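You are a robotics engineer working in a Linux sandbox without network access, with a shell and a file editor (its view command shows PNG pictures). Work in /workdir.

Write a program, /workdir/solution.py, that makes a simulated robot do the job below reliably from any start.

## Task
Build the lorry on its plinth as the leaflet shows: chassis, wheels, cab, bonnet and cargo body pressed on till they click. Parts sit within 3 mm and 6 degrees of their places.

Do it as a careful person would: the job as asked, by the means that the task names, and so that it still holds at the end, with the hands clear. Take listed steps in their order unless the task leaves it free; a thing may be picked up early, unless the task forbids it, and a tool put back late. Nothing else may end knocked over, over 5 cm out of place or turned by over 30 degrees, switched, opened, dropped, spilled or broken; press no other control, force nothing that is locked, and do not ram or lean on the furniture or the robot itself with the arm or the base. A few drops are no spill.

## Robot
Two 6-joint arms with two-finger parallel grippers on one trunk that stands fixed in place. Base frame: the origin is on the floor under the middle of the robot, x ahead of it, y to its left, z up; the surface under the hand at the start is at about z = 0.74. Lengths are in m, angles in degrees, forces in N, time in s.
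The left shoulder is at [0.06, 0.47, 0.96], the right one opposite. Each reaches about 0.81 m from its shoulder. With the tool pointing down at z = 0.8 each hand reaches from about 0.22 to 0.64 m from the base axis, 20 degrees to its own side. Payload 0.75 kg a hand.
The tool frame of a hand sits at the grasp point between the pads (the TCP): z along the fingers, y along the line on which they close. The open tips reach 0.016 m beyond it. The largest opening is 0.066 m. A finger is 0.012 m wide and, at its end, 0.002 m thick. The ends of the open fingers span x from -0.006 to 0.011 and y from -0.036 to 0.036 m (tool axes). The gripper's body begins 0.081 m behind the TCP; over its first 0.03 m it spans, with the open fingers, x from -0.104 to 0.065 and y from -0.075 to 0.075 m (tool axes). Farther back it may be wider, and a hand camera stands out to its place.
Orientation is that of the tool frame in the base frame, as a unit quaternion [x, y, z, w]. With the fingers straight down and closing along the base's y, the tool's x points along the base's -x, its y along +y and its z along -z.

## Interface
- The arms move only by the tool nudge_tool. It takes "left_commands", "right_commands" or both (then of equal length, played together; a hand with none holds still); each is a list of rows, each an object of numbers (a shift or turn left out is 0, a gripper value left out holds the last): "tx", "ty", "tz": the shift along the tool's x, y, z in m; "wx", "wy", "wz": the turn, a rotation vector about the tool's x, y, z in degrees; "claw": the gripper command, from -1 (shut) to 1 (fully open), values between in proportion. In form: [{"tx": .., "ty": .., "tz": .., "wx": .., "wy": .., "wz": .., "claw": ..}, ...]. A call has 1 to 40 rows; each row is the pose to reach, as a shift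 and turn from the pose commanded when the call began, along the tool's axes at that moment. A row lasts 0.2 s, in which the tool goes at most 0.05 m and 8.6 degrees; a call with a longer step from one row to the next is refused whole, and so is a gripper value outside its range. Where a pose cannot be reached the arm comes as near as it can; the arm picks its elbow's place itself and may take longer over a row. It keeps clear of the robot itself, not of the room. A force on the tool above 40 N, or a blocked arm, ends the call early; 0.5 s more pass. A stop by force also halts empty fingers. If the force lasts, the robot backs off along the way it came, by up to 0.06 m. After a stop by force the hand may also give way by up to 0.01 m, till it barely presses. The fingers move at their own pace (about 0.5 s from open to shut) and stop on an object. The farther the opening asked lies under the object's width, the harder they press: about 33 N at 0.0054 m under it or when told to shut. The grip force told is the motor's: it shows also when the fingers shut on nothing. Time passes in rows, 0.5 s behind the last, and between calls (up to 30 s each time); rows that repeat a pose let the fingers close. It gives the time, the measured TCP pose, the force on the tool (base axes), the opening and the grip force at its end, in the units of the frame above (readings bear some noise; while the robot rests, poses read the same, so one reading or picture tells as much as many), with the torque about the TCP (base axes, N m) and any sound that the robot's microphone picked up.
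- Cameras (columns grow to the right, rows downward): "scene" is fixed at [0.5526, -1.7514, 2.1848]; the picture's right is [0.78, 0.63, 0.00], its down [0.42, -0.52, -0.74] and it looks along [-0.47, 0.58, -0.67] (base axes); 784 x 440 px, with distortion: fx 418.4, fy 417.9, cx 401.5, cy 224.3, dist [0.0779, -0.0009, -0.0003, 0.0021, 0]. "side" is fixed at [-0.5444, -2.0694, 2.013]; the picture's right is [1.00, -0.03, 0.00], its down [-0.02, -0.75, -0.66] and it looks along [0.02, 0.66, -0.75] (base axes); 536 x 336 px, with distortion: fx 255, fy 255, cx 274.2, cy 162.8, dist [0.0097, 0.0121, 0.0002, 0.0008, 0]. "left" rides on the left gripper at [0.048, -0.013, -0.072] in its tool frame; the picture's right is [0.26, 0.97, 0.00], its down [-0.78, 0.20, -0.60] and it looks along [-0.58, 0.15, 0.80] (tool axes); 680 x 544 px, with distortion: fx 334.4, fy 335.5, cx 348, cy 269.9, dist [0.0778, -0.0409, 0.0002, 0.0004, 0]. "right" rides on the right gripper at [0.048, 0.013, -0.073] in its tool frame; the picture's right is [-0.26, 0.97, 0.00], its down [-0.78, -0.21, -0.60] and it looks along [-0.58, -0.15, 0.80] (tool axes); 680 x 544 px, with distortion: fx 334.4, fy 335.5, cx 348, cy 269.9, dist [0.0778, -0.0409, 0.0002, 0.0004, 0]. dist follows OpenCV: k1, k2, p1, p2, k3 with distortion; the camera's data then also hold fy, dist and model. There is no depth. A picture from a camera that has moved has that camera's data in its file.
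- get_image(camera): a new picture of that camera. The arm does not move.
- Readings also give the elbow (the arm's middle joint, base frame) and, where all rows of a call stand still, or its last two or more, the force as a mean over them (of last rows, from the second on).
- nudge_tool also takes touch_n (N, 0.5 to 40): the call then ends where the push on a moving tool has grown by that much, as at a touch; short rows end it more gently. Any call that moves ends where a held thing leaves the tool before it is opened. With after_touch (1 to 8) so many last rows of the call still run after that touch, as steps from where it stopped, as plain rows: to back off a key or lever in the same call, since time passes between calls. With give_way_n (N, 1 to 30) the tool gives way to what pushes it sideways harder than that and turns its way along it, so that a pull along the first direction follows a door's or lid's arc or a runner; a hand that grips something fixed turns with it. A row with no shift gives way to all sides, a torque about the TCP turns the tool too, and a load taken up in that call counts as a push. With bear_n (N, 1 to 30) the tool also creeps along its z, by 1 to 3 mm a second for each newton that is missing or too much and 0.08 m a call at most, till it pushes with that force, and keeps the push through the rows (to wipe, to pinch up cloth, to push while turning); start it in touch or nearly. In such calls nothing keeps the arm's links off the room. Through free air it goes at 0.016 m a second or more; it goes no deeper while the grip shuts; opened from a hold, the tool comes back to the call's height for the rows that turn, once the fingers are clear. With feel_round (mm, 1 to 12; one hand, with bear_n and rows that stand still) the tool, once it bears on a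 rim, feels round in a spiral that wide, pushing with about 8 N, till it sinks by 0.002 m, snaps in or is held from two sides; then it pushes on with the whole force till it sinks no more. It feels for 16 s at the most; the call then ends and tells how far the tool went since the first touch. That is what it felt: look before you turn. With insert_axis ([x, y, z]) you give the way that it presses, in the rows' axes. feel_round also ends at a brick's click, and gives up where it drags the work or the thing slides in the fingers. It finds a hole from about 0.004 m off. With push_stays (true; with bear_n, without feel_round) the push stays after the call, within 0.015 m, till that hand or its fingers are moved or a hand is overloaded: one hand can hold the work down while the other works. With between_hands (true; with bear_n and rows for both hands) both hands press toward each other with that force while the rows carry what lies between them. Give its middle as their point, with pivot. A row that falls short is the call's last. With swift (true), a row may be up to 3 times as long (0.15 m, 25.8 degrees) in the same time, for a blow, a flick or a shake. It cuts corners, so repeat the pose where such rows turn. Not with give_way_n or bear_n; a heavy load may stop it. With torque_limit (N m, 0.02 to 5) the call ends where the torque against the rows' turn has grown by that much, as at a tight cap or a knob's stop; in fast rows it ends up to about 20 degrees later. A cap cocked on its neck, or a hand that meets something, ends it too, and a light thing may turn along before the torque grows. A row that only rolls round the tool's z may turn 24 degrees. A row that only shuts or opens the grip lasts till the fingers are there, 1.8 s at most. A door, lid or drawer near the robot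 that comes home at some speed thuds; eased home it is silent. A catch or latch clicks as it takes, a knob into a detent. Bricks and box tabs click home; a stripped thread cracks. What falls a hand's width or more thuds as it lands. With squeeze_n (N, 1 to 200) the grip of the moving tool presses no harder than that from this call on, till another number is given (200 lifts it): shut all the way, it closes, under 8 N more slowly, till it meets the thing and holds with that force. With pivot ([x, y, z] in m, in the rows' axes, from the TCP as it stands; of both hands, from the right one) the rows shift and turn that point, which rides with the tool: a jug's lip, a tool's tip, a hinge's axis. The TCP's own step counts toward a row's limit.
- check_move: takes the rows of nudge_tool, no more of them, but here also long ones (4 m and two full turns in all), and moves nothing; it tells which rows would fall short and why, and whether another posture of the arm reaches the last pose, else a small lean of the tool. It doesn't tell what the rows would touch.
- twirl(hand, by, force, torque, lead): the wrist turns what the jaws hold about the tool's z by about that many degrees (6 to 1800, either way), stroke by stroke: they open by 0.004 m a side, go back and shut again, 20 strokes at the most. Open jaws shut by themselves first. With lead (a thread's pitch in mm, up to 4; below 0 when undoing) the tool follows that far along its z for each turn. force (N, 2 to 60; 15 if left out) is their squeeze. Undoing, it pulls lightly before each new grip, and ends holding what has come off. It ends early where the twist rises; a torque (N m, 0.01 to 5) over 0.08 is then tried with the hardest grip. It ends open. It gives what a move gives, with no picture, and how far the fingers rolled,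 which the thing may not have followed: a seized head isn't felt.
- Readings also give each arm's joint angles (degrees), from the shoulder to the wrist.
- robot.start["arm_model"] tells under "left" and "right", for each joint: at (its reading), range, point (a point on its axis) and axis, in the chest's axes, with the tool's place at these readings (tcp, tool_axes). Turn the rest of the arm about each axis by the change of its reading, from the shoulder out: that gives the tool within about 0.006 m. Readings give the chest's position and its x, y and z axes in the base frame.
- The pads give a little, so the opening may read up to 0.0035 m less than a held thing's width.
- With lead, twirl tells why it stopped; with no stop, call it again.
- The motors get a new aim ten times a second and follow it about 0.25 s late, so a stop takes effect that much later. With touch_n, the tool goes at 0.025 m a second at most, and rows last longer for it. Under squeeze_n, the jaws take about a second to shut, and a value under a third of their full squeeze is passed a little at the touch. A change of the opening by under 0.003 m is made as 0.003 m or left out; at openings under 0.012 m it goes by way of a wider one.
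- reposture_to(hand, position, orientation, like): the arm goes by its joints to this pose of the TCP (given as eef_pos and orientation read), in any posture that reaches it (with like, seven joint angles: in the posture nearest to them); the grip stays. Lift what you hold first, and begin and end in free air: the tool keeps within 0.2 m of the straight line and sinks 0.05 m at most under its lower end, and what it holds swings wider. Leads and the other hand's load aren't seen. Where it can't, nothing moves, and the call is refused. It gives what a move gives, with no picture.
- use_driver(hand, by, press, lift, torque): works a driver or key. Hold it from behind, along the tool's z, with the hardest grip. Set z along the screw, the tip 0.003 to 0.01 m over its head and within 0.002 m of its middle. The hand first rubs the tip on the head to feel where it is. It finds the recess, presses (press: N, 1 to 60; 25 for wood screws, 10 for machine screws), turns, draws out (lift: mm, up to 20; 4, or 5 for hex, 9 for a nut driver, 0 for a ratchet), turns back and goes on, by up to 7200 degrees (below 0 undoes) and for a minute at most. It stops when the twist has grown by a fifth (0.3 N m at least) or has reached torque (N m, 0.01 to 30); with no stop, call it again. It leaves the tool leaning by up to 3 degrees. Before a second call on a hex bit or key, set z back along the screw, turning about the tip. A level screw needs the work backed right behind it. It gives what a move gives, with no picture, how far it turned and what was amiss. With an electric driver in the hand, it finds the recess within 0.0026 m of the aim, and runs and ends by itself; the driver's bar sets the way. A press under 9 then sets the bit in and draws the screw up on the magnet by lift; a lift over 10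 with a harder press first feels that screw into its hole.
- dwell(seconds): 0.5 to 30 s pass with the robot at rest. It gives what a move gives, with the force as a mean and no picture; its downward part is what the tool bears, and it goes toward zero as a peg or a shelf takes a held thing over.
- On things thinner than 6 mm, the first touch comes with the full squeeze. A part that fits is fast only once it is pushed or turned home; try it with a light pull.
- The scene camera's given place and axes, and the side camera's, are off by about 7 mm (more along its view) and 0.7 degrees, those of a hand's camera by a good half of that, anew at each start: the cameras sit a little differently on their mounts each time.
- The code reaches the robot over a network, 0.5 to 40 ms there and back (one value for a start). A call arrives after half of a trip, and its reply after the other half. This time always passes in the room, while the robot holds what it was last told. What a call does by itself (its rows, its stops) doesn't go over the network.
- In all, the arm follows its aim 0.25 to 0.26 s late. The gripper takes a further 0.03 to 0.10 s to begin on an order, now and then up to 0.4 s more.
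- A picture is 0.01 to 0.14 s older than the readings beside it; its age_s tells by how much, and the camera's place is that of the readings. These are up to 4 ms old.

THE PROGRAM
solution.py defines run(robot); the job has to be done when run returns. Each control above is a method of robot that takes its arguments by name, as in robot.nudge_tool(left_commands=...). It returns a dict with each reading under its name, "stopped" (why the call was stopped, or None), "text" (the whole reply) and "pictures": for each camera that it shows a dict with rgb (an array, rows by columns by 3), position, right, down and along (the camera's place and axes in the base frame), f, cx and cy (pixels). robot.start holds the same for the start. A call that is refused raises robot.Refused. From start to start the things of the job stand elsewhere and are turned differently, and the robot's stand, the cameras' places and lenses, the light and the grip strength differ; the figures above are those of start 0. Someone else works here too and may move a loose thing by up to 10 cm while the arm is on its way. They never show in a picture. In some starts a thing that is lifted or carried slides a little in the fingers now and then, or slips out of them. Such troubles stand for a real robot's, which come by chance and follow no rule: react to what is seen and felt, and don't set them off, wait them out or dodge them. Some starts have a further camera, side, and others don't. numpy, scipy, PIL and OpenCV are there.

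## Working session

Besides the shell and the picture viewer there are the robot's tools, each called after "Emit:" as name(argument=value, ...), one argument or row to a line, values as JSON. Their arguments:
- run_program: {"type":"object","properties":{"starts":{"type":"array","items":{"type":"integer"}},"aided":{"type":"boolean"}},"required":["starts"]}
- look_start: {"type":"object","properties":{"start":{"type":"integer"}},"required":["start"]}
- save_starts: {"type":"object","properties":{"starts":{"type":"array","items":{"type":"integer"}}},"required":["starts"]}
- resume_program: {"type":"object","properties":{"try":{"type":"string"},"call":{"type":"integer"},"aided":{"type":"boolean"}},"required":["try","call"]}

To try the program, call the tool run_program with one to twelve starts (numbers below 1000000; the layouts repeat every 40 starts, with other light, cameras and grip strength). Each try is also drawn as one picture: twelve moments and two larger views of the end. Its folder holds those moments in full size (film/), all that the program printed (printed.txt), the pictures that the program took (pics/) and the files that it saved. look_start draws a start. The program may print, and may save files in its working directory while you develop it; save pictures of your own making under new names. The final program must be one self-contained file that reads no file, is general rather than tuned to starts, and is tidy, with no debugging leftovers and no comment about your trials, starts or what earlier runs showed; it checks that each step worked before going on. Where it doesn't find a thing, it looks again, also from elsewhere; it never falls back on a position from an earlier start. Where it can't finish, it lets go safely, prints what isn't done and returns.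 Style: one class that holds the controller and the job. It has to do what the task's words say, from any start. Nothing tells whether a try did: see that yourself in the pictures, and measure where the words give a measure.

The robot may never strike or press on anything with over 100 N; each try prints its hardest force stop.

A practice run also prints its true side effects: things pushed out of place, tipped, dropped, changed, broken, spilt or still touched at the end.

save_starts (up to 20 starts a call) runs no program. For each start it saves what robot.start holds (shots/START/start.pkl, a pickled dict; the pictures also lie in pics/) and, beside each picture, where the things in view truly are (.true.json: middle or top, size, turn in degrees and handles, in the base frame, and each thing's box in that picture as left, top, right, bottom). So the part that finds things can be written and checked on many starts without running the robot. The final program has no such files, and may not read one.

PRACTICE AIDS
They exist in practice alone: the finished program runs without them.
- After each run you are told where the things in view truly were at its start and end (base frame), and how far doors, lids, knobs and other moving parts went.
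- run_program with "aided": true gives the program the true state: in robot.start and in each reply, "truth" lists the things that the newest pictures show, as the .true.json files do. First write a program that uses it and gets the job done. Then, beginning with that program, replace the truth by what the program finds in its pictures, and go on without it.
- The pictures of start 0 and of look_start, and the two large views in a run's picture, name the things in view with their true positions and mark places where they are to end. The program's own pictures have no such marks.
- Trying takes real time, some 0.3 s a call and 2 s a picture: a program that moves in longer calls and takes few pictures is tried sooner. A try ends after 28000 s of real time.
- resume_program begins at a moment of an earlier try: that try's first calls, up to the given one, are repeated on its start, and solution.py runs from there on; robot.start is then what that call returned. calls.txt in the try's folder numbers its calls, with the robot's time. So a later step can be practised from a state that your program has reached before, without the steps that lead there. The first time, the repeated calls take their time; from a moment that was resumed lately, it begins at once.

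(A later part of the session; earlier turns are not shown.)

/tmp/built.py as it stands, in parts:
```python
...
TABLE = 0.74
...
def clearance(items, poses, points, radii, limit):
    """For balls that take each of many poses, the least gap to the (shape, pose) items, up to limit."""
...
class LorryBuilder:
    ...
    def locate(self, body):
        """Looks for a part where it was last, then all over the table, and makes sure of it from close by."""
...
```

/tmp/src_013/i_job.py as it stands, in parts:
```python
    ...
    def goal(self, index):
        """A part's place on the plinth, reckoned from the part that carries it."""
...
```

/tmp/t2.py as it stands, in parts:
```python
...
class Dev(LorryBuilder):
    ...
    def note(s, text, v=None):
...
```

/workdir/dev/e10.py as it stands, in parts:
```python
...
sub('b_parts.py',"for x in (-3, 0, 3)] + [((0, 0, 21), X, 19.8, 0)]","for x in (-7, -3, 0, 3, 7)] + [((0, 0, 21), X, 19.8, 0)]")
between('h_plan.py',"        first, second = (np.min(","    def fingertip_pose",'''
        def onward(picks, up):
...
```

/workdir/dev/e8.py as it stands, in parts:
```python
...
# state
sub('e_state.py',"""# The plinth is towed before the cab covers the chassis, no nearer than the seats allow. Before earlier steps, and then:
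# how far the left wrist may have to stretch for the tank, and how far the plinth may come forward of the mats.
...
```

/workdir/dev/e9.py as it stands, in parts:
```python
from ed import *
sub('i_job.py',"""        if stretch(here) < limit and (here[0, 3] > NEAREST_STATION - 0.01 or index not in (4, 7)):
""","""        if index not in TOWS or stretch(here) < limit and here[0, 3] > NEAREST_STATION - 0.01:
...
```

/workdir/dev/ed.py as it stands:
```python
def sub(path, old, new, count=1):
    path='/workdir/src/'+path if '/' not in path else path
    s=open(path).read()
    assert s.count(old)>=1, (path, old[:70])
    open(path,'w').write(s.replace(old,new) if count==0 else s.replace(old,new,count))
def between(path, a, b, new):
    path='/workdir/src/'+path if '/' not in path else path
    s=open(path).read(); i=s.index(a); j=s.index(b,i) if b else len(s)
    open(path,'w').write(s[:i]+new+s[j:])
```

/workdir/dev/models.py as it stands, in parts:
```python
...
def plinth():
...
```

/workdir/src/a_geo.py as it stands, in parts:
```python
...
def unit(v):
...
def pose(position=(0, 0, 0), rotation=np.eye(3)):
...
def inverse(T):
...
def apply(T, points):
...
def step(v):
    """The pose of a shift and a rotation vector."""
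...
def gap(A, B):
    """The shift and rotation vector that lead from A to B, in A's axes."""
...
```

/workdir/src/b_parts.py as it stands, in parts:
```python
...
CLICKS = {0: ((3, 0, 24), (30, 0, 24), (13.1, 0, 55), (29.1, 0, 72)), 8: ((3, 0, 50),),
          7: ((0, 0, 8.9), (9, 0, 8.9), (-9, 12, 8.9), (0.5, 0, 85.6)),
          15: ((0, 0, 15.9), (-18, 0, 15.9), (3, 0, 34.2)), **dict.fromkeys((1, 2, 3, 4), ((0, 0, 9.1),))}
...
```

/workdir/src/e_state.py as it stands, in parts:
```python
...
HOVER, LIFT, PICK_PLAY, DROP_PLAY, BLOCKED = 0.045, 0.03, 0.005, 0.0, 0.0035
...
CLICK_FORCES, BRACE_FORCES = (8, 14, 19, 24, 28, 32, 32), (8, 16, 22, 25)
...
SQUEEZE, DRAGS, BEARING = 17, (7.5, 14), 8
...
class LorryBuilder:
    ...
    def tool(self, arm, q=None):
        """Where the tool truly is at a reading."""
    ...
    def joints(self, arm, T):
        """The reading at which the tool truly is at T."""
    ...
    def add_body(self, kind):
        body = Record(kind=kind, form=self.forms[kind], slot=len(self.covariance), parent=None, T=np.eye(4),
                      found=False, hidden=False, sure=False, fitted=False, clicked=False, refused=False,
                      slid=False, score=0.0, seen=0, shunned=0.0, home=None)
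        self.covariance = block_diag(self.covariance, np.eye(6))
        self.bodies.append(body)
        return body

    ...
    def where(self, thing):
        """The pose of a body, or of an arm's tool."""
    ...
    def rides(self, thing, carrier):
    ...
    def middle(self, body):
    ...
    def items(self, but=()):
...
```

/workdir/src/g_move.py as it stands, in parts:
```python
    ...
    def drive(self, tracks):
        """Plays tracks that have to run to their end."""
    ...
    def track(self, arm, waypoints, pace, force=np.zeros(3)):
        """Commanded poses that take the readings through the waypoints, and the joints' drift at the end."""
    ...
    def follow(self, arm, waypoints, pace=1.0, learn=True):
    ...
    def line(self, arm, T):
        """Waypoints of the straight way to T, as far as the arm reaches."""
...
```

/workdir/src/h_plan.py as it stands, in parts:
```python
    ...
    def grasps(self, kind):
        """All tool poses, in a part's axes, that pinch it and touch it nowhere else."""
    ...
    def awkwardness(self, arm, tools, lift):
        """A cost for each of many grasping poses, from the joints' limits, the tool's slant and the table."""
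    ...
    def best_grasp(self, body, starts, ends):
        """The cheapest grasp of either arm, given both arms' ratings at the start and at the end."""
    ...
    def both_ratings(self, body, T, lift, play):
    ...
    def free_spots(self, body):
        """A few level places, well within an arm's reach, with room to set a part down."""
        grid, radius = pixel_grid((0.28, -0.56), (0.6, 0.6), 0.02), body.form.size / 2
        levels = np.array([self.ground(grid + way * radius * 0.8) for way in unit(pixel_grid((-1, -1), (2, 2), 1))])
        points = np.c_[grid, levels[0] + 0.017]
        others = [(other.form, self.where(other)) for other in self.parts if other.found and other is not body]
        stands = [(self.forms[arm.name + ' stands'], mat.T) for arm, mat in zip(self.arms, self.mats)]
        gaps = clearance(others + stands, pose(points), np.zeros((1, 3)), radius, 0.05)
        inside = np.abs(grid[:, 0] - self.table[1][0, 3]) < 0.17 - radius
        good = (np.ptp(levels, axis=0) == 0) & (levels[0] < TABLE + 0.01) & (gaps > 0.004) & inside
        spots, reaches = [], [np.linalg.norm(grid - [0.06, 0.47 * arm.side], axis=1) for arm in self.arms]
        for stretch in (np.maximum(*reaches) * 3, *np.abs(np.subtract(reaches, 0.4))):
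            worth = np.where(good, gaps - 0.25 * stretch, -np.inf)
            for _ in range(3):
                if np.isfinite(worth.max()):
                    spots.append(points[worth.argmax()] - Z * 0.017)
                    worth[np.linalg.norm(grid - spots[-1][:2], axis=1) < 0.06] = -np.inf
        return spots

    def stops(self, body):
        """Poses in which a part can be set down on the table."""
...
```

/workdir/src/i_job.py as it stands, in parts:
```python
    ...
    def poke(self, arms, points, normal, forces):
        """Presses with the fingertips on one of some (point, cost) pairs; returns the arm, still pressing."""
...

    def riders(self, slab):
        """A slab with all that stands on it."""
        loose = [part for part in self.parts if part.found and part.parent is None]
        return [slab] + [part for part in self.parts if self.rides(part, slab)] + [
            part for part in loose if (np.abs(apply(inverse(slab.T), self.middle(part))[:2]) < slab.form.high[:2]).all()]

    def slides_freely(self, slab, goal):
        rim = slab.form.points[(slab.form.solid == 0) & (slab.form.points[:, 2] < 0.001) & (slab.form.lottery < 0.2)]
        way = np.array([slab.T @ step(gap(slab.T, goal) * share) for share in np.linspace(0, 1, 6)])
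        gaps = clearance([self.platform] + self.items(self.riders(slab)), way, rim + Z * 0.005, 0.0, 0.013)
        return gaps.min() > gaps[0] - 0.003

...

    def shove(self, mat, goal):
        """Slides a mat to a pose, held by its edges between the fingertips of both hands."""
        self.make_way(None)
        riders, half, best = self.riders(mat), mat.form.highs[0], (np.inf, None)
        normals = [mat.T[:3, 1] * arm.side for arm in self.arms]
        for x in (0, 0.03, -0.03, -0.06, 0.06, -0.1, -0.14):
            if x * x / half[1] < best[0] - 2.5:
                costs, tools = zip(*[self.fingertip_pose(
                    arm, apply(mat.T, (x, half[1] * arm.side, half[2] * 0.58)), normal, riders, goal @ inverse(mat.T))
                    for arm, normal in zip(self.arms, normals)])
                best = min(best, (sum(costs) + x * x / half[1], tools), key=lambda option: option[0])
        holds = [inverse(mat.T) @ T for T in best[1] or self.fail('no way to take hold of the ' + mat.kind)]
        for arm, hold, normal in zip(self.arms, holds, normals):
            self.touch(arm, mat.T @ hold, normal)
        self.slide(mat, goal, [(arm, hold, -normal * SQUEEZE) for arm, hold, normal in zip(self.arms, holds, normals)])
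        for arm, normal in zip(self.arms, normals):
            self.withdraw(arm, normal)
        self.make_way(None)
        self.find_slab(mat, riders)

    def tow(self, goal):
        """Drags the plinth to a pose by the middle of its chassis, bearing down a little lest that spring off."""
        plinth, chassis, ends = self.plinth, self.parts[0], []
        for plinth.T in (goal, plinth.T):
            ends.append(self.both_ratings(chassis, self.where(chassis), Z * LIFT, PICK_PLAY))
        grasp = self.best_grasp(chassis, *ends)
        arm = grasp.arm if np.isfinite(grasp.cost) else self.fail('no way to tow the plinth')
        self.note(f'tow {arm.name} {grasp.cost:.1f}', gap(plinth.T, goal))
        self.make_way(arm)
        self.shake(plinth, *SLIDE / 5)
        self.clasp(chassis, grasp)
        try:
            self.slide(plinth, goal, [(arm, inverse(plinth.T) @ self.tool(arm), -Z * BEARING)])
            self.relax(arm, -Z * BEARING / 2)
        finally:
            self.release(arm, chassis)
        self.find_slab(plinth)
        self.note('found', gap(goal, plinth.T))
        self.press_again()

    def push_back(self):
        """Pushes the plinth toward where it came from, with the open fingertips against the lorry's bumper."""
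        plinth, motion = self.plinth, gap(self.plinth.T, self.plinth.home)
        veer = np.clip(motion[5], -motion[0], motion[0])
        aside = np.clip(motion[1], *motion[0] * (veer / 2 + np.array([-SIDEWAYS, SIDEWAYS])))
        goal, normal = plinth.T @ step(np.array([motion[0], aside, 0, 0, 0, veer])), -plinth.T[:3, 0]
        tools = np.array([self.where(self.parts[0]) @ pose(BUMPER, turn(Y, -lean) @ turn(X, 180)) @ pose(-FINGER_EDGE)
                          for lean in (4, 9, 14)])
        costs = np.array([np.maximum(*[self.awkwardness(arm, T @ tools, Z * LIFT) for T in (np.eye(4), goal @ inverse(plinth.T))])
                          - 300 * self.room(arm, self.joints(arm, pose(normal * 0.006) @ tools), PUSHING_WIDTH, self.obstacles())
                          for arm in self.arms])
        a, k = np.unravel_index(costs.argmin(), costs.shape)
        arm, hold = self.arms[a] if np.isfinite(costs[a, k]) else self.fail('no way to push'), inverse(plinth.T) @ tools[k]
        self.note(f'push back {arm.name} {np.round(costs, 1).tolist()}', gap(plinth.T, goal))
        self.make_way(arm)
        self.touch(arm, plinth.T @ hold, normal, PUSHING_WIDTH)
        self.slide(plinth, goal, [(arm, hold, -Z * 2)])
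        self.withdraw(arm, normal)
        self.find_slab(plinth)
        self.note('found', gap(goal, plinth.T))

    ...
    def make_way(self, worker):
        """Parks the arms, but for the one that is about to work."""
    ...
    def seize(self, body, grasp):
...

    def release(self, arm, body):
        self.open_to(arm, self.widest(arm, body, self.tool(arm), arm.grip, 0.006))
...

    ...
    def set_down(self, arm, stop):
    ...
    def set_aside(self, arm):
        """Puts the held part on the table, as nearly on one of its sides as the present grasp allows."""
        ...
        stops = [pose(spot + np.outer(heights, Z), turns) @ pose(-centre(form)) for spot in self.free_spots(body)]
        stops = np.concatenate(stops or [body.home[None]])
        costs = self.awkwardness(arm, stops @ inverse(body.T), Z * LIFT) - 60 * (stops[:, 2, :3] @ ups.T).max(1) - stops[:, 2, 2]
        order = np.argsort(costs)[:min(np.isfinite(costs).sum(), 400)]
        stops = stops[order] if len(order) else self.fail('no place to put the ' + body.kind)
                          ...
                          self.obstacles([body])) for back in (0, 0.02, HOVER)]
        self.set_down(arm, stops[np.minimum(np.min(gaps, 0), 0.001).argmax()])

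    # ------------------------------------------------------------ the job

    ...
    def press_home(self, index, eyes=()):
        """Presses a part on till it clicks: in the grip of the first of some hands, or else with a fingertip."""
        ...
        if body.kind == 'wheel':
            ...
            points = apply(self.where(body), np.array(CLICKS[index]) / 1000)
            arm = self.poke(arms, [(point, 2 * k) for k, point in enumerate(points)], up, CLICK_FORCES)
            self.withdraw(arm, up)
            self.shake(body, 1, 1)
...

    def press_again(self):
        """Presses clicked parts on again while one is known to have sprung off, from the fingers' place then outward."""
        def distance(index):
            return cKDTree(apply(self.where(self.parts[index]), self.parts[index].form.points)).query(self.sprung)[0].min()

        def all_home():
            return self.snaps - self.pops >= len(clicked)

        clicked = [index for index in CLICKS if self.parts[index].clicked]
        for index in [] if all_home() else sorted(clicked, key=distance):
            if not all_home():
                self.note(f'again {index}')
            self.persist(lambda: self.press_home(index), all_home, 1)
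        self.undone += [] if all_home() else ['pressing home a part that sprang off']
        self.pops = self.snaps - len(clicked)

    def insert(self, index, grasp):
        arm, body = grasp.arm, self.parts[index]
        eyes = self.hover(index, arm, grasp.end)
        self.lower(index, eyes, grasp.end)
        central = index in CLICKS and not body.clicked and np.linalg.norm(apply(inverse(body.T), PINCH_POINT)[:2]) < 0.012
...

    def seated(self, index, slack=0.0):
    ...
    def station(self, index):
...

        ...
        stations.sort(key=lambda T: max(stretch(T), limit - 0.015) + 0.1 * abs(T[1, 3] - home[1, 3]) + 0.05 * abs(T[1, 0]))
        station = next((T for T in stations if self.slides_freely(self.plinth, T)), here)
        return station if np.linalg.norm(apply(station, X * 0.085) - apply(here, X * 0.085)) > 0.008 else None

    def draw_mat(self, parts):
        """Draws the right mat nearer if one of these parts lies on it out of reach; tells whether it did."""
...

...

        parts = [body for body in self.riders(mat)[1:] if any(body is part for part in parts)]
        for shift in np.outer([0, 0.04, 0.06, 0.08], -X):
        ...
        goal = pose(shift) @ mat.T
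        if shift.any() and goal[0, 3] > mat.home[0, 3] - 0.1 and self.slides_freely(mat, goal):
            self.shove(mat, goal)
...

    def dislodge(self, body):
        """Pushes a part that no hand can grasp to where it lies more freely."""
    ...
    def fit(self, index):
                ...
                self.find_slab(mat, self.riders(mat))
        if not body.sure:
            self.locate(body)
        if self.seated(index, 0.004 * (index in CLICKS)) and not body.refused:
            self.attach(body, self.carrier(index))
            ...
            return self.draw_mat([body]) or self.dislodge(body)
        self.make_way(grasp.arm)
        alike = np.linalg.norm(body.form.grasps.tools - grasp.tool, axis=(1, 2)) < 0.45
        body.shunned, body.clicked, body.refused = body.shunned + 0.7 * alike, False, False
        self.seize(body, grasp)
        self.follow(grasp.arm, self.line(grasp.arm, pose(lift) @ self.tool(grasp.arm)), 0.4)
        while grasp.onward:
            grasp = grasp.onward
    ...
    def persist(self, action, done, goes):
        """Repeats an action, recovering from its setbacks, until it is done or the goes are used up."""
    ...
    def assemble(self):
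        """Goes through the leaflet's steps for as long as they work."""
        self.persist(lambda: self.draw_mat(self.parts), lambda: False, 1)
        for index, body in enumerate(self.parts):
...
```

```bash
cd /workdir && cp -r src dev/bak/src_028c && cat > /tmp/e2.py <<'EOF'
from ed import *
J = 'i_job.py'
between(J, '    def slides_freely(self, slab, goal):', '    def shove(self, mat, goal):', '''    def blockers(self, slab, goal):
        """The loose parts that a slab would run into on its way to a pose; None if anything else is in that way."""
        form, riders = slab.form, self.riders(slab)
        rim = form.points[(form.solid == 0) & (form.points[:, 2] < 0.001) & (form.lottery < 0.2)] + Z * 0.005
        way = np.array([slab.T @ step(gap(slab.T, goal) * share) for share in np.linspace(0, 1, 6)])

        def blocks(items):
            gaps = clearance(items, way, rim, 0.0, 0.013)
            return gaps.min() < gaps[0] - 0.003

        if blocks([self.platform] + self.items(riders + self.loose())):
            return None
        return [part for part in self.loose() if part not in riders and blocks([(part.form, part.T)])]

    def clear_way(self, slab, goal):
        """Sets aside the loose parts that lie in a slab's way."""
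        for body in self.blockers(slab, goal) or ():
            if not body.sure:
                self.locate(body)
            starts = self.both_ratings(body, body.T, Z * LIFT, PICK_PLAY)
            grasp = self.best_grasp(body, starts, starts)
            if np.isfinite(grasp.cost):
                self.take(body, grasp, Z * LIFT)
                self.set_aside(grasp.arm)
            else:
                self.dislodge(body)
                self.locate(body)

    def slide(self, slab, goal, hands, onset=((0.5, 0), (1, 0.5))):
        """Slides a slab to a pose with hands that hold or touch it: (arm, tool pose in its axes, steady force) each.

        The onset gives the shares of that force and of the drag with which the hands begin."""
        start, motion, riders = slab.T, gap(slab.T, goal), self.riders(slab)
        shares = np.linspace(0, 1, int(np.linalg.norm(motion[:3]) / 0.005) + 4)
        way = start @ np.array([step(motion * share) for share in shares])
        drag = unit(goal[:3, 3] - start[:3, 3]) * DRAGS[slab is self.plinth] / len(hands)
        slab.sure, slab.slid = False, True
        try:
            for poses, (press, pull) in zip((way[:1], way[:1], way[1:], way[-1:]), (*onset, (1, 1), (0.5, 0.3))):
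                self.drive([(arm, self.track(arm, self.joints(arm, poses @ hold), 9, force * press + drag * pull)[0])
                            for arm, hold, force in hands])
        finally:
            moved = np.mean([gap(start, self.tool(arm) @ inverse(hold)) for arm, hold, _ in hands], 0)
            for body in riders:
                if body.parent is None:
                    body.T = start @ step(moved * [1, 1, 0, 0, 0, 1]) @ inverse(start) @ body.T
            self.note('slid', gap(goal, slab.T))

''')
sub(J, '''    def riders(self, slab):
        """A slab with all that stands on it."""
        loose = [part for part in self.parts if part.found and part.parent is None]
        return [slab] + [part for part in self.parts if self.rides(part, slab)] + [
            part for part in loose if (np.abs(apply(inverse(slab.T), self.middle(part))[:2]) < slab.form.high[:2]).all()]
''', '''    def loose(self):
        return [part for part in self.parts if part.found and part.parent is None]

    def riders(self, slab):
        """A slab with all that stands on it."""
        return [slab] + [part for part in self.parts if self.rides(part, slab)] + [
            part for part in self.loose()
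            if (np.abs(apply(inverse(slab.T), self.middle(part))[:2]) < slab.form.high[:2]).all()]
''')
sub(J, '''fingertips of both hands."""
        self.make_way(None)
''', '''fingertips of both hands."""
        self.clear_way(mat, goal)
        self.make_way(None)
''')
sub(J, '''        plinth, chassis, ends = self.plinth, self.parts[0], []
''', '''        plinth, chassis, ends = self.plinth, self.parts[0], []
        self.clear_way(plinth, goal)
''')
sub(J, '''-plinth.T[:3, 0]
        tools =''', '''-plinth.T[:3, 0]
        self.clear_way(plinth, goal)
        tools =''')
sub(J, "self.slide(plinth, goal, [(arm, hold, -Z * 2)])", "self.slide(plinth, goal, [(arm, hold, -Z * BEARING)], ((0, 0.6), (0.4, 0.9)))")
sub(J, '''    def release(self, arm, body):''', '''    def take(self, body, grasp, lift):
        """Picks a part up, and makes grasps like this one dearer in case it has to be picked up again."""
        self.make_way(grasp.arm)
        alike = np.linalg.norm(body.form.grasps.tools - grasp.tool, axis=(1, 2)) < 0.45
        body.shunned, body.clicked, body.refused = body.shunned + 0.7 * alike, False, False
        lay = body.parent is None
        self.seize(body, grasp)
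        body.home = self.where(body) if lay else body.home
        self.follow(grasp.arm, self.line(grasp.arm, pose(lift) @ self.tool(grasp.arm)), 0.4)

    def release(self, arm, body):''')
between(J, '''        self.make_way(grasp.arm)
        alike = np.linalg.norm(body.form.grasps.tools - grasp.tool, axis=(1, 2)) < 0.45
        body.shunned, body.clicked, body.refused = body.shunned + 0.7 * alike, False, False
        self.seize''', '        while grasp.onward:', '''        self.take(body, grasp, lift)
''')
sub(J, '''        stops = np.concatenate(stops or [body.home[None]])
        costs = self.awkwardness(arm, stops @ inverse(body.T), Z * LIFT) - 60 * (stops[:, 2, :3] @ ups.T).max(1) - stops[:, 2, 2]
''', '''        stops = np.concatenate([body.home[None]] + stops)
        costs = self.awkwardness(arm, stops @ inverse(body.T), Z * LIFT) + 30 * (np.arange(len(stops)) == 0)
        costs -= 60 * (stops[:, 2, :3] @ ups.T).max(1) + stops[:, 2, 2]
''')
sub(J, '''        self.set_down(arm, stops[np.minimum(np.min(gaps, 0), 0.001).argmax()])
''', '''        self.set_down(arm, stops[np.minimum(np.min(gaps, 0), 0.001).argmax()])
        body.sure = False
''')
sub(J, '''        station = next((T for T in stations if self.slides_freely(self.plinth, T)), here)
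''', '''        ways = [(len(parts), k) for k, T in enumerate(stations) if (parts := self.blockers(self.plinth, T)) is not None]
        station = stations[min(ways)[1]] if ways else here
''')
sub(J, "and self.slides_freely(mat, goal):", "and self.blockers(mat, goal) is not None:")
sub(J, "parts = [body for body in self.riders(mat)[1:] if any(body is part for part in parts)]", "parts = [body for body in self.riders(mat)[1:] if body in parts]")
sub(J, "self.persist(lambda: self.draw_mat(self.parts), lambda: False, 1)", "self.persist(lambda: self.draw_mat(self.parts), lambda: self.mats[1].slid, 2)")
sub(J, '''        if not body.sure:
            self.locate(body)
        if self.seated(index, 0.004''', '''        for part in self.loose():
            if part.score < 0.12:
                part.found = part.sure = False
                self.locate(part)
        if not body.sure:
            self.locate(body)
        if self.seated(index, 0.004''')
between(J, '    def press_again(self):', '    def insert(self, index, grasp):', '''    def press_again(self):
        """Presses clicked parts on again while one is known to have sprung off, from the fingers' place then outward."""
        def distance(index):
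            body = self.parts[index]
            return cKDTree(apply(self.where(body), body.form.points)).query(self.sprung)[0].min()

        def all_home():
            return self.snaps - self.pops >= len(clicked)

        clicked = [index for index in CLICKS if self.parts[index].clicked]
        suspects = [] if all_home() else sorted(clicked, key=distance)
        suspects = [index for index in suspects if self.parts[index].kind != 'wheel' or distance(index) < 0.035]
        for index in suspects * 2:
            if not all_home():
                self.note(f'again {index}')
            self.persist(lambda: self.press_home(index), all_home, 1)
        self.undone += [] if all_home() else ['pressing home a part that sprang off']
        self.pops = self.snaps - len(clicked)

''')
sub(J, '''            arm = self.poke(arms, [(point, 2 * k) for k, point in enumerate(points)], up, CLICK_FORCES)
''', '''            arm = self.poke(arms, list(zip(points, 2 * np.arange(len(points)) + body.presses % 2 * np.eye(len(points))[0] * 3)), up, CLICK_FORCES)
            body.presses += 1
''')
sub('e_state.py', "slid=False, score=0.0, seen=0,", "slid=False, score=0.0, seen=0, presses=0,")
sub('h_plan.py', '''        spots, reaches = [], [np.linalg.norm(grid - [0.06, 0.47 * arm.side], axis=1) for arm in self.arms]
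''', '''        lanes = (levels[0] == TABLE) & (grid[:, 1] > self.mats[1].T[1, 3] - 0.18 - radius)
        spots, reaches = [], [np.linalg.norm(grid - [0.06, 0.47 * arm.side], axis=1) for arm in self.arms]
''')
sub('h_plan.py', "gaps - 0.25 * stretch, -np.inf)", "gaps - 0.25 * stretch - 0.15 * lanes, -np.inf)")
sub('h_plan.py', '''"""A few level places, well within an arm's reach, with room to set a part down."""''', '''"""A few level places, well within an arm's reach and rather not in a slab's way, with room for a part."""''')
EOF
dev/py /tmp/e2.py; cat dev/py; cat dev/mk.sh; cat dev/build.py; sed -n 1,60p src/a_geo.py; cat dev/dry.py
```

```text
#!/bin/sh
cd /workdir/dev; OMP_NUM_THREADS=1 PYTHONPATH=/workdir/dev:$PYTHONPATH python3 "$@"
#!/bin/sh
# builds solution.py = src + harness + given test
cat /workdir/dev/harness.py "$1" > /tmp/t2.py && python3 /workdir/dev/build.py /tmp/t2.py && python3 -m py_compile /workdir/solution.py
import glob,sys
def source(extra=None):
    s=''.join(open(f).read() for f in sorted(glob.glob('/workdir/src/*.py')))
    return s+('\n\n'+open(extra).read() if extra else '')
def load(g):
    for k in (0,): exec(compile(source(),'/tmp/built.py','exec'),g); open('/tmp/built.py','w').write(source())
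if __name__=='__main__':
    open('/workdir/solution.py','w').write(source(sys.argv[1] if len(sys.argv)>1 else None))
import re
from contextlib import suppress
from types import SimpleNamespace as Record

import cv2
import numpy as np
from scipy.linalg import block_diag
from scipy.spatial import ConvexHull, cKDTree
from scipy.spatial.transform import Rotation

X, Y, Z = np.eye(3)
QUARTER_TURNS = Rotation.create_group('O').as_matrix()
DIRECTIONS = np.array([[np.sqrt(1 - h * h) * np.cos(2.4 * k), np.sqrt(1 - h * h) * np.sin(2.4 * k), h]
                       for k, h in enumerate(np.linspace(-0.99, 0.99, 100))])


# ---------------------------------------------------------------- poses (4 x 4, metres)

def unit(v):
    return v / np.maximum(np.linalg.norm(v, axis=-1, keepdims=True), 1e-12)


def turn(axis, degrees):
    return cv2.Rodrigues(unit(np.asarray(axis, float)) * np.radians(degrees))[0]


def pose(position=(0, 0, 0), rotation=np.eye(3)):
    T = np.tile(np.eye(4), np.broadcast_shapes(np.shape(position)[:-1], np.shape(rotation)[:-2]) + (1, 1))
    T[..., :3, :3], T[..., :3, 3] = rotation, position
    return T


def inverse(T):
    return pose(-T[:3, :3].T @ T[:3, 3], T[:3, :3].T)


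def apply(T, points):
    return np.asarray(points) @ T[:3, :3].T + T[:3, 3]


def step(v):
    """The pose of a shift and a rotation vector."""
    return pose(v[:3], cv2.Rodrigues(np.array(v[3:6], float))[0])


def gap(A, B):
    """The shift and rotation vector that lead from A to B, in A's axes."""
    T = inverse(A) @ B
    return np.r_[T[:3, 3], Rotation.from_matrix(T[:3, :3]).as_rotvec()]


def adjoint(T):
    """Carries a small motion given in T's own axes into the axes that T is given in."""
    R, p = T[:3, :3], T[:3, 3]
    return np.block([[R, np.cross(p, R.T).T], [np.zeros((3, 3)), R]])


# ---------------------------------------------------------------- shapes: unions of convex solids (millimetres)

def ring(axis, outline, level):
"""dry run of the job code on the kinematic fake (no vision): python3 dev/dry.py start..."""
exec(open('/workdir/dev/replay.py').read()); exec(open('/workdir/dev/harness.py').read())
from fake import Fake
os.chdir("/tmp"); exec(os.environ.get("PRE",""))
for s in map(int,sys.argv[1:]):
    a=state(s); f=Fake(globals(),s); f.Refused=KeyError; f.held={}; t0=time.time()
    b=Dev(f); b.write=b.robot.log=(lambda t:None if t.startswith('  #') or any(w in t for w in(': before',': crept','  creep',': result','shoved')) else print(t[:150],flush=True))
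    for k in('bodies','mats','plinth','parts','covariance','table','furniture'): setattr(b,k,getattr(a,k))
    for x,y in zip(b.arms,a.arms): x.calibration=y.calibration; b.park(x)
    for p in b.bodies: p.sure=True; p.score=0.6; p.slid=False
    b.observe=lambda *a,**k:None; b.survey=lambda:[setattr(x,"home",x.T) for x in b.bodies]
    seize,release,creep,open_to=b.clasp,b.release,b.creep,b.open_to
    def sz(body,g): f.held[g.arm.name]=g.width-.001; return seize(body,g)
    def rl(arm,*a): f.held[arm.name]=0; return release(arm,*a)
    def cr(arm,T,*a): creep(arm,T,*a); b.settle(arm,T,1e-4)
    b.creep=cr; b.find_slab=lambda slab,*a:setattr(slab,"sure",True)
    def ps(arm,way,point,forces): b.snaps+=forces is not BRACE_FORCES
    def loc(body): body.sure=body.found=True
    b.clasp,b.release,b.push,b.locate=sz,rl,ps,loc; b.seated=lambda i,*a:b.parts[i].parent is not None
    b.build(); print('START',s,'cpu %.0f'%(time.time()-t0),'sim %.0f'%f.t,'calls',f.calls)
```

```bash
cd /workdir && cat > /tmp/e3.py <<'EOF'
from ed import *
J = 'i_job.py'
sub(J, '''            arm = self.poke(arms, list(zip(points, 2 * np.arange(len(points)) + body.presses % 2 * np.eye(len(points))[0] * 3)), up, CLICK_FORCES)
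            body.presses += 1
''', '''            points = points[clearance(self.items(), pose(points), np.zeros((1, 3)), 0.0, 0.01) < 0.003]
            body.presses += 1
            costs = np.roll(2 * np.arange(len(points)), body.presses - 1)
            arm = self.poke(arms, list(zip(points, costs)), up, CLICK_FORCES)
''')
EOF
dev/py /tmp/e3.py; sed -n 60,175p src/a_geo.py; cat dev/replay.py
```

```text
def ring(axis, outline, level):
    return np.insert(np.asarray(outline, float), 'xyz'.index(axis), level, axis=1)


def prism(axis, outline, low, high, paint):
    return ring(axis, outline, low), ring(axis, outline, high), paint


def box(x, y, z, paint):
    return prism('z', [(x[0], y[0]), (x[1], y[0]), (x[1], y[1]), (x[0], y[1])], z[0], z[1], paint)


def rod(axis, at, radius, low, high, paint, tip=None):
    """A cylinder or, with a tip radius, a cone."""
    angles = np.arange(20) * np.pi / 10
    circle = np.c_[np.cos(angles), np.sin(angles)] * 1.006
    return ring(axis, at + circle * radius, low), ring(axis, at + circle * (tip or radius), high), paint


def mirrored(solids, axis='y'):
    flip = 1 - 2 * np.eye(3)['xyz'.index(axis)]
    return solids + [(a * flip, b * flip, paint) for a, b, paint in solids]


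def shape(solids, spacing=0.001):
    """Face planes for ray casting and points along all edges."""
    planes, corners, rows = [], [], []
    for index, (a, b, _) in enumerate(solids):
        a, b, n = a / 1000, b / 1000, len(a)
        a2, b2 = np.roll(a, -1, 0), np.roll(b, -1, 0)
        normals = unit(np.vstack([np.cross(b2 - a, b - a2), np.cross(a, a2).sum(0), np.cross(b, b2).sum(0)]))
        corners.append(np.vstack([a, b]))
        middles = np.vstack([(a + a2 + b + b2) / 4, a.mean(0), b.mean(0)])
        normals *= np.sign(((middles - corners[-1].mean(0)) * normals).sum(1))[:, None]
        planes.append(np.c_[normals, (normals * middles).sum(1)][np.arange(22) % (n + 2)])
        for i in range(n):
            for p, q, other in ((a[i], a2[i], n), (b[i], b2[i], n + 1), (a[i], b[i], (i - 1) % n)):
                length = np.linalg.norm(q - p)
                count = max(1, round(length / spacing))
                along = (np.arange(count)[:, None] + 0.5) / count
                facts = np.r_[unit(q - p), normals[i], normals[other], index, length / count]
                rows.append(np.c_[p + along * (q - p), np.tile(facts, (count, 1))])
    rows, every = np.vstack(rows), np.vstack(corners)
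    return Record(planes=np.array(planes), corners=corners, paints=np.array([PAINTS.index(s[2]) for s in solids]),
                  lows=np.array([c.min(0) for c in corners]), highs=np.array([c.max(0) for c in corners]),
                  low=every.min(0), high=every.max(0), size=np.linalg.norm(np.ptp(every, axis=0)),
                  points=rows[:, :3], tangents=rows[:, 3:6],
                  faces=rows[:, 6:12].reshape(-1, 2, 3), solid=rows[:, 12].astype(int), lengths=rows[:, 13],
                  lottery=np.arange(len(rows)) * 0.6180339887 % 1)


def centre(form):
    return (form.low + form.high) / 2


def cast(items, origin, rays):
    """First hit of each ray among (shape, pose) items: distance, item, paint and normal."""
    n = len(rays)
    hit = Record(t=np.full(n, 9.0), item=np.full(n, -1), paint=np.full(n, -1), normal=np.zeros((n, 3)))
    for index, (form, T) in enumerate(items):
        o, d = (origin - T[:3, 3]) @ T[:3, :3], rays @ T[:3, :3]
        slope = 1 / np.where(np.abs(d) < 1e-9, 1e-9, d)
        t0, t1 = (form.low - o) * slope, (form.high - o) * slope
        enter = np.minimum(t0, t1).max(1)
        some = np.flatnonzero((np.maximum(t0, t1).min(1) > np.maximum(enter, 0)) & (enter < hit.t))
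        if not len(some):
            continue
        enter, leave = 0, 9
        for k in range(3):
            t0, t1 = (np.outer(slope[some, k], side[:, k] - o[k]) for side in (form.lows, form.highs))
            enter, leave = np.maximum(enter, np.minimum(t0, t1)), np.minimum(leave, np.maximum(t0, t1))
        ray, solid = np.nonzero(leave > enter)
        ray, pairs = some[ray], np.arange(len(ray))
        rate = (form.planes[solid, :, :3] @ d[ray, :, None])[..., 0]
        reach = (form.planes[..., 3] - form.planes[..., :3] @ o)[solid] / np.where(rate == 0, 1e-12, rate)
        entries = np.where(rate < 0, reach, -9)
        face = entries.argmax(1)
        t = entries[pairs, face]
        good = np.flatnonzero((t > 0) & (t < np.where(rate < 0, 9, reach).min(1)) & (t < hit.t[ray]))
        good = good[np.argsort(-t[good])]
        ray, solid = ray[good], solid[good]
        hit.t[ray], hit.item[ray], hit.paint[ray] = t[good], index, form.paints[solid]
        hit.normal[ray] = form.planes[solid, face[good], :3] @ T[:3, :3].T
    return hit


def aspects(form, count=150):
    """For each of the DIRECTIONS: points that show on a shape from there, their paints and the area that shows."""
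    spread = np.outer(np.arange(1, 1200), [0.7548776662, 0.5698402910]) % 1
    corners, seen = np.vstack(form.corners), []
    for direction in DIRECTIONS:
        across = np.linalg.svd((corners - centre(form)) @ (np.eye(3) - np.outer(direction, direction)), full_matrices=False)[2][:2]
        flat, eye = (corners - centre(form)) @ across.T, centre(form) + 2 * direction
        rays = unit((flat.min(0) + spread * np.ptp(flat, axis=0)) @ across - 2 * direction)
        hit = cast([(form, np.eye(4))], eye, rays)
        some = np.resize(np.flatnonzero(hit.item == 0), count)
        seen.append((eye + rays[some] * hit.t[some, None], hit.paint[some], (hit.item == 0).mean() * np.ptp(flat, axis=0).prod()))
    points, paints, areas = map(np.array, zip(*seen))
    return Record(points=np.float32(points - centre(form)), paints=paints, areas=areas)


def rests(form, is_round):
    """The turns in which a shape lies on one of its large sides, each with the height of its middle."""
    hull, sides = ConvexHull(np.vstack(form.corners)), [[-Z, 0.0]]
    a, b, c = hull.points[hull.simplices.T]
    areas = np.linalg.norm(np.cross(b - a, c - a), axis=1)
    for k in np.argsort(-areas):
        normal = hull.equations[k, :3]
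        same = [side for side in sides if (abs(side[0][2] - normal[2]) < 0.3 if is_round else side[0] @ normal > 0.93)]
        if same:
            same[0][1] += areas[k]
        else:
            sides.append([normal, areas[k]])
    turns = [Rotation.align_vectors([-Z], [normal])[0].as_matrix() for normal, area in sides
             if area > 0.2 * max(side[1] for side in sides) or normal[2] == -1]
    return [(R, -((hull.points - centre(form)) @ R[2]).min()) for R in turns]
"""offline: rebuild the survey state from a run's raw.pkl"""
import pickle,glob,os,sys,time
sys.path.insert(0,'/workdir/dev')
import build; build.load(globals())
from truth import truth
np.set_printoptions(precision=2,suppress=True,linewidth=200)
RUNS={int(d.split('start')[1]):d for d in sorted(glob.glob('/workdir/runs/009_start*')+glob.glob('/workdir/runs/01[0-3]_start*')) if os.path.exists(d+'/raw.pkl')}
def replay(start,folder=None):
    raw=pickle.load(open((folder or RUNS[start])+'/raw.pkl','rb'))
    class R:
        start=raw[0][2]
        def get_image(s,camera):
            c,p,r=raw.pop(0); assert c==camera; b.read(r); return {'pictures':{c:p}}
    b=LorryBuilder(R()); b.face=lambda *a,**k:None; b.park=lambda *a,**k:None
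    return b,b.survey()
def overlay(b,view,scale=1,only=None,crop=None):
    items,owners=b.scene(view)
    im=cv2.resize(np.clip(view.rgb,0,255).astype(np.uint8),None,fx=scale,fy=scale,interpolation=cv2.INTER_CUBIC)
    ch=[i for i,o in enumerate(owners) if o is not None and (only is None or any(o is x for x in only))]
    if ch:
        e=outline(view,items,ch,2.0)
        for u,v in (e.uv+.5)*scale-.5: cv2.circle(im,(int(round(u)),int(round(v))),0,(255,0,255),-1)
    return im
def sheet(ims,cols,name):
    h=max(i.shape[0] for i in ims); w=max(i.shape[1] for i in ims)
    ims=[cv2.copyMakeBorder(i,0,h-i.shape[0],0,w-i.shape[1],0) for i in ims]
    ims+= [np.zeros_like(ims[0])]*(-len(ims)%cols)
    cv2.imwrite(name,np.vstack([np.hstack(ims[k:k+cols]) for k in range(0,len(ims),cols)])[...,::-1])
def crop(b,view,body,size=300,dots=True,pad=1.25):
    P=apply(inverse(b.camera(view))@b.where(body),np.vstack(body.form.corners)); uv=pixels(view,P); c=(uv.min(0)+uv.max(0))/2; h=np.ptp(uv,axis=0).max()/2*pad+4
    k=size/(2*h); M=np.array([[k,0,-k*(c[0]-h)],[0,k,-k*(c[1]-h)]]); im=cv2.warpAffine(view.rgb,M,(size,size),flags=cv2.INTER_CUBIC)
    im=(255*np.clip(im/255,0,1)**0.7).astype(np.uint8); items,owners=b.scene(view)
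    if dots:
        e=outline(view,items,[i for i,o in enumerate(owners) if o is body],max(1.0,5/k))
        for u,v in e.uv@M[:,:2].T+M[:,2]: cv2.circle(im,(int(round(u)),int(round(v))),1,(255,0,255),-1)
    return im
def state(s):
    """survey state with the parts found (cached)"""
    f=f'/workdir/dev/cache/state{s}.pkl'; os.makedirs('/workdir/dev/cache',exist_ok=True)
    if not os.path.exists(f):
        b,views=replay(s); b.parts=[b.add_body(k) for k,*_ in STEPS]
        for p,T in zip(b.parts,pickle.load(open(f'/tmp/found{s}.pkl','rb'))): p.T,p.found=T,True
        pickle.dump(dict(T=[x.T for x in b.bodies],cal=[a.calibration for a in b.arms],reply=b.reply),open(f,'wb'))
    d=pickle.load(open(f,'rb'))
    class R: start=d['reply']
    b=LorryBuilder(R())
    for k,T in zip(['left mat','right mat','plinth']+[x[0] for x in STEPS],d['T']): x=b.add_body(k); x.T,x.found=T,True
    b.mats,b.plinth,b.parts=b.bodies[:2],b.bodies[2],b.bodies[3:]
    for a,c in zip(b.arms,d['cal']): a.calibration=np.r_[c,np.zeros(24-len(c))]
    for _,T in b.furniture: T[:2,3]=b.mats[0].T[:2,3]
    return b
```

```bash
cd /workdir && (timeout 550 dev/py dry.py 11 > /tmp/dry11.txt 2>&1 &) ; timeout 550 dev/py dry.py 6 > /tmp/dry6.txt 2>&1; sleep 20; tail -50 /tmp/dry11.txt; grep -c . /tmp/dry6.txt; grep -E "SETBACK|START|done|built|Error" /tmp/dry6.txt
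```

```text
    6 survey: shove right mat [-60.    0.4   0. ] [0. 0. 0.]
   30 survey: slid [-8.5 -3.5 -0. ] [ 0.   0.  -0.6]
   48 0 chassis: plan left 1.4 regrasp False hands 0 [-11.9  -0.   27.7] [176.5   0.   35.1]
   77 1 wheel: tow left 1.3 [-76.5  -2.6  -0.1] [-0.  -0.   1.9]
  101 1 wheel: slid [-9.3 -1.7  0.1] [ 0.   0.  -0.3]
  104 1 wheel: found [-9.3 -1.7  0.1] [ 0.   0.  -0.3]
  104 1 wheel: plan left 0.4 regrasp False hands 0 [11.4 -0.   5.1] [-135.3   -0.   118.7]
  164 2 wheel: plan left 0.7 regrasp False hands 0 [-10.7   0.    6.6] [  0. 105.   0.]
  223 3 wheel: plan right 1.1 regrasp False hands 0 [-8.6  0.   9.1] [  0. 120.   0.]
  285 4 wheel: tow left 0.6 [-20.8  21.6  -0.1] [-0.  -0.   0.3]
  305 4 wheel: slid [-4.5  4.8  0.1] [0.  0.  0.1]
  308 4 wheel: found [-4.5  4.8  0.1] [0.  0.  0.1]
  308 4 wheel: plan right 1.7 regrasp False hands 0 [-9.7  0.   7.9] [  0.  112.5   0. ]
  375 5 radiator: plan left 0.2 regrasp False hands 0 [ 0.  -3.6 42. ] [127.3 127.3   0. ]
  407 6 engine: plan left 0.3 regrasp False hands 0 [ 3.6  0.  27. ] [  0. 180.   0.]
  443 7 cab: tow left 0.4 [-18.5   0.2  -0.1] [-0.  -0.  -0.1]
  462 7 cab: slid [-9.1 -1.2  0.1] [ 0.   0.  -0.4]
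  465 7 cab: found [-9.1 -1.2  0.1] [ 0.   0.  -0.4]
  465 7 cab: tow left 0.3 [ 9.1  1.3 -0.1] [-0.  -0.   0.4]
  476 7 cab: slid [5.6 6.3 0.1] [0.  0.  0.5]
  479 7 cab: found [5.6 6.3 0.1] [0.  0.  0.5]
  479 7 cab: plan left 2.3 regrasp False hands 0 [-3.3 44.5 41.5] [  0.  157.5   0. ]
  535 8 bonnet: plan left 0.2 regrasp False hands 0 [ 7.6  0.  47. ] [  0. 180.   0.]
  575 9 steering: plan left 1.7 regrasp False hands 0 [-5.1 -0.  46.9] [179.6   0.   11.8]
  625 10 seat: plan left 9.0 regrasp False hands 1 [ 0.  12.4  9. ] [ 63.7  63.7 -72.7]
  715 11 seat: plan left 8.1 regrasp True hands 0 [11.1  0.  50. ] [  0. 180.   0.]
  746 11 seat: plan left 4.3 regrasp False hands 0 [-5.7 -0.  46.3] [170.4   0.   57.9]
  799 12 windscreen: plan right 2.1 regrasp False hands 0 [ 0.  -9.1 37.6] [-110.4 -110.4  -29.6]
  837 13 roof: plan right 6.6 regrasp False hands 0 [  0.  -27.9  16.2] [-114.9 -114.9  -22.9]
  868 14 tank: plan left 4.3 regrasp False hands 0 [ 6.6 -0.  33.5] [-178.5   -0.    23.5]
  910 15 cargo: plan right 5.5 regrasp False hands 1 [-17.7 -48.2  39.2] [-161.4   -0.    79.6]
 1004 16 drum: plan right 6.6 regrasp True hands 0 [ 0.4  0.  42.5] [  0. 165.   0.]
 1029 16 drum: plan left 2.6 regrasp False hands 0 [ 2.9 -0.  42.2] [-173.9   -0.    46.6]
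 1063 17 drum: plan right 5.0 regrasp False hands 0 [ 4.4 -0.  41.7] [-170.4   -0.    57.9]
 1094 18 wheel: plan right 36.0 regrasp True hands 0 [ 3.6  0.  12. ] [  0. 180.   0.]
 1120 18 wheel: plan left 7.3 regrasp True hands 0 [-2.9  0.  14.2] [  0. 150.   0.]
 1152 18 wheel: plan left 1.3 regrasp False hands 0 [-0.4 -0.  12.5] [-178.5   -0.    23.5]
 1185 19 tailgate: plan right 5.9 regrasp False hands 1 [-0.   9.1 27.6] [ 110.4 -110.4   29.6]
 1247 end: push back left [[-1.5, -1.6, -1.4], [inf, inf, inf]] [123.6 -18.6   0. ] [ 0.  -0.  -2.4]
 1271 end: slid [4.6 5.3 0. ] [-0.   0.   0.4]
 1275 end: found [4.6 5.3 0. ] [-0.   0.   0.4]
 1275 end: shove right mat [68.4  3.8  0. ] [-0.  -0.   0.6]
33
The lorry is built.
START 6 cpu 148 sim 1093 calls 632
```

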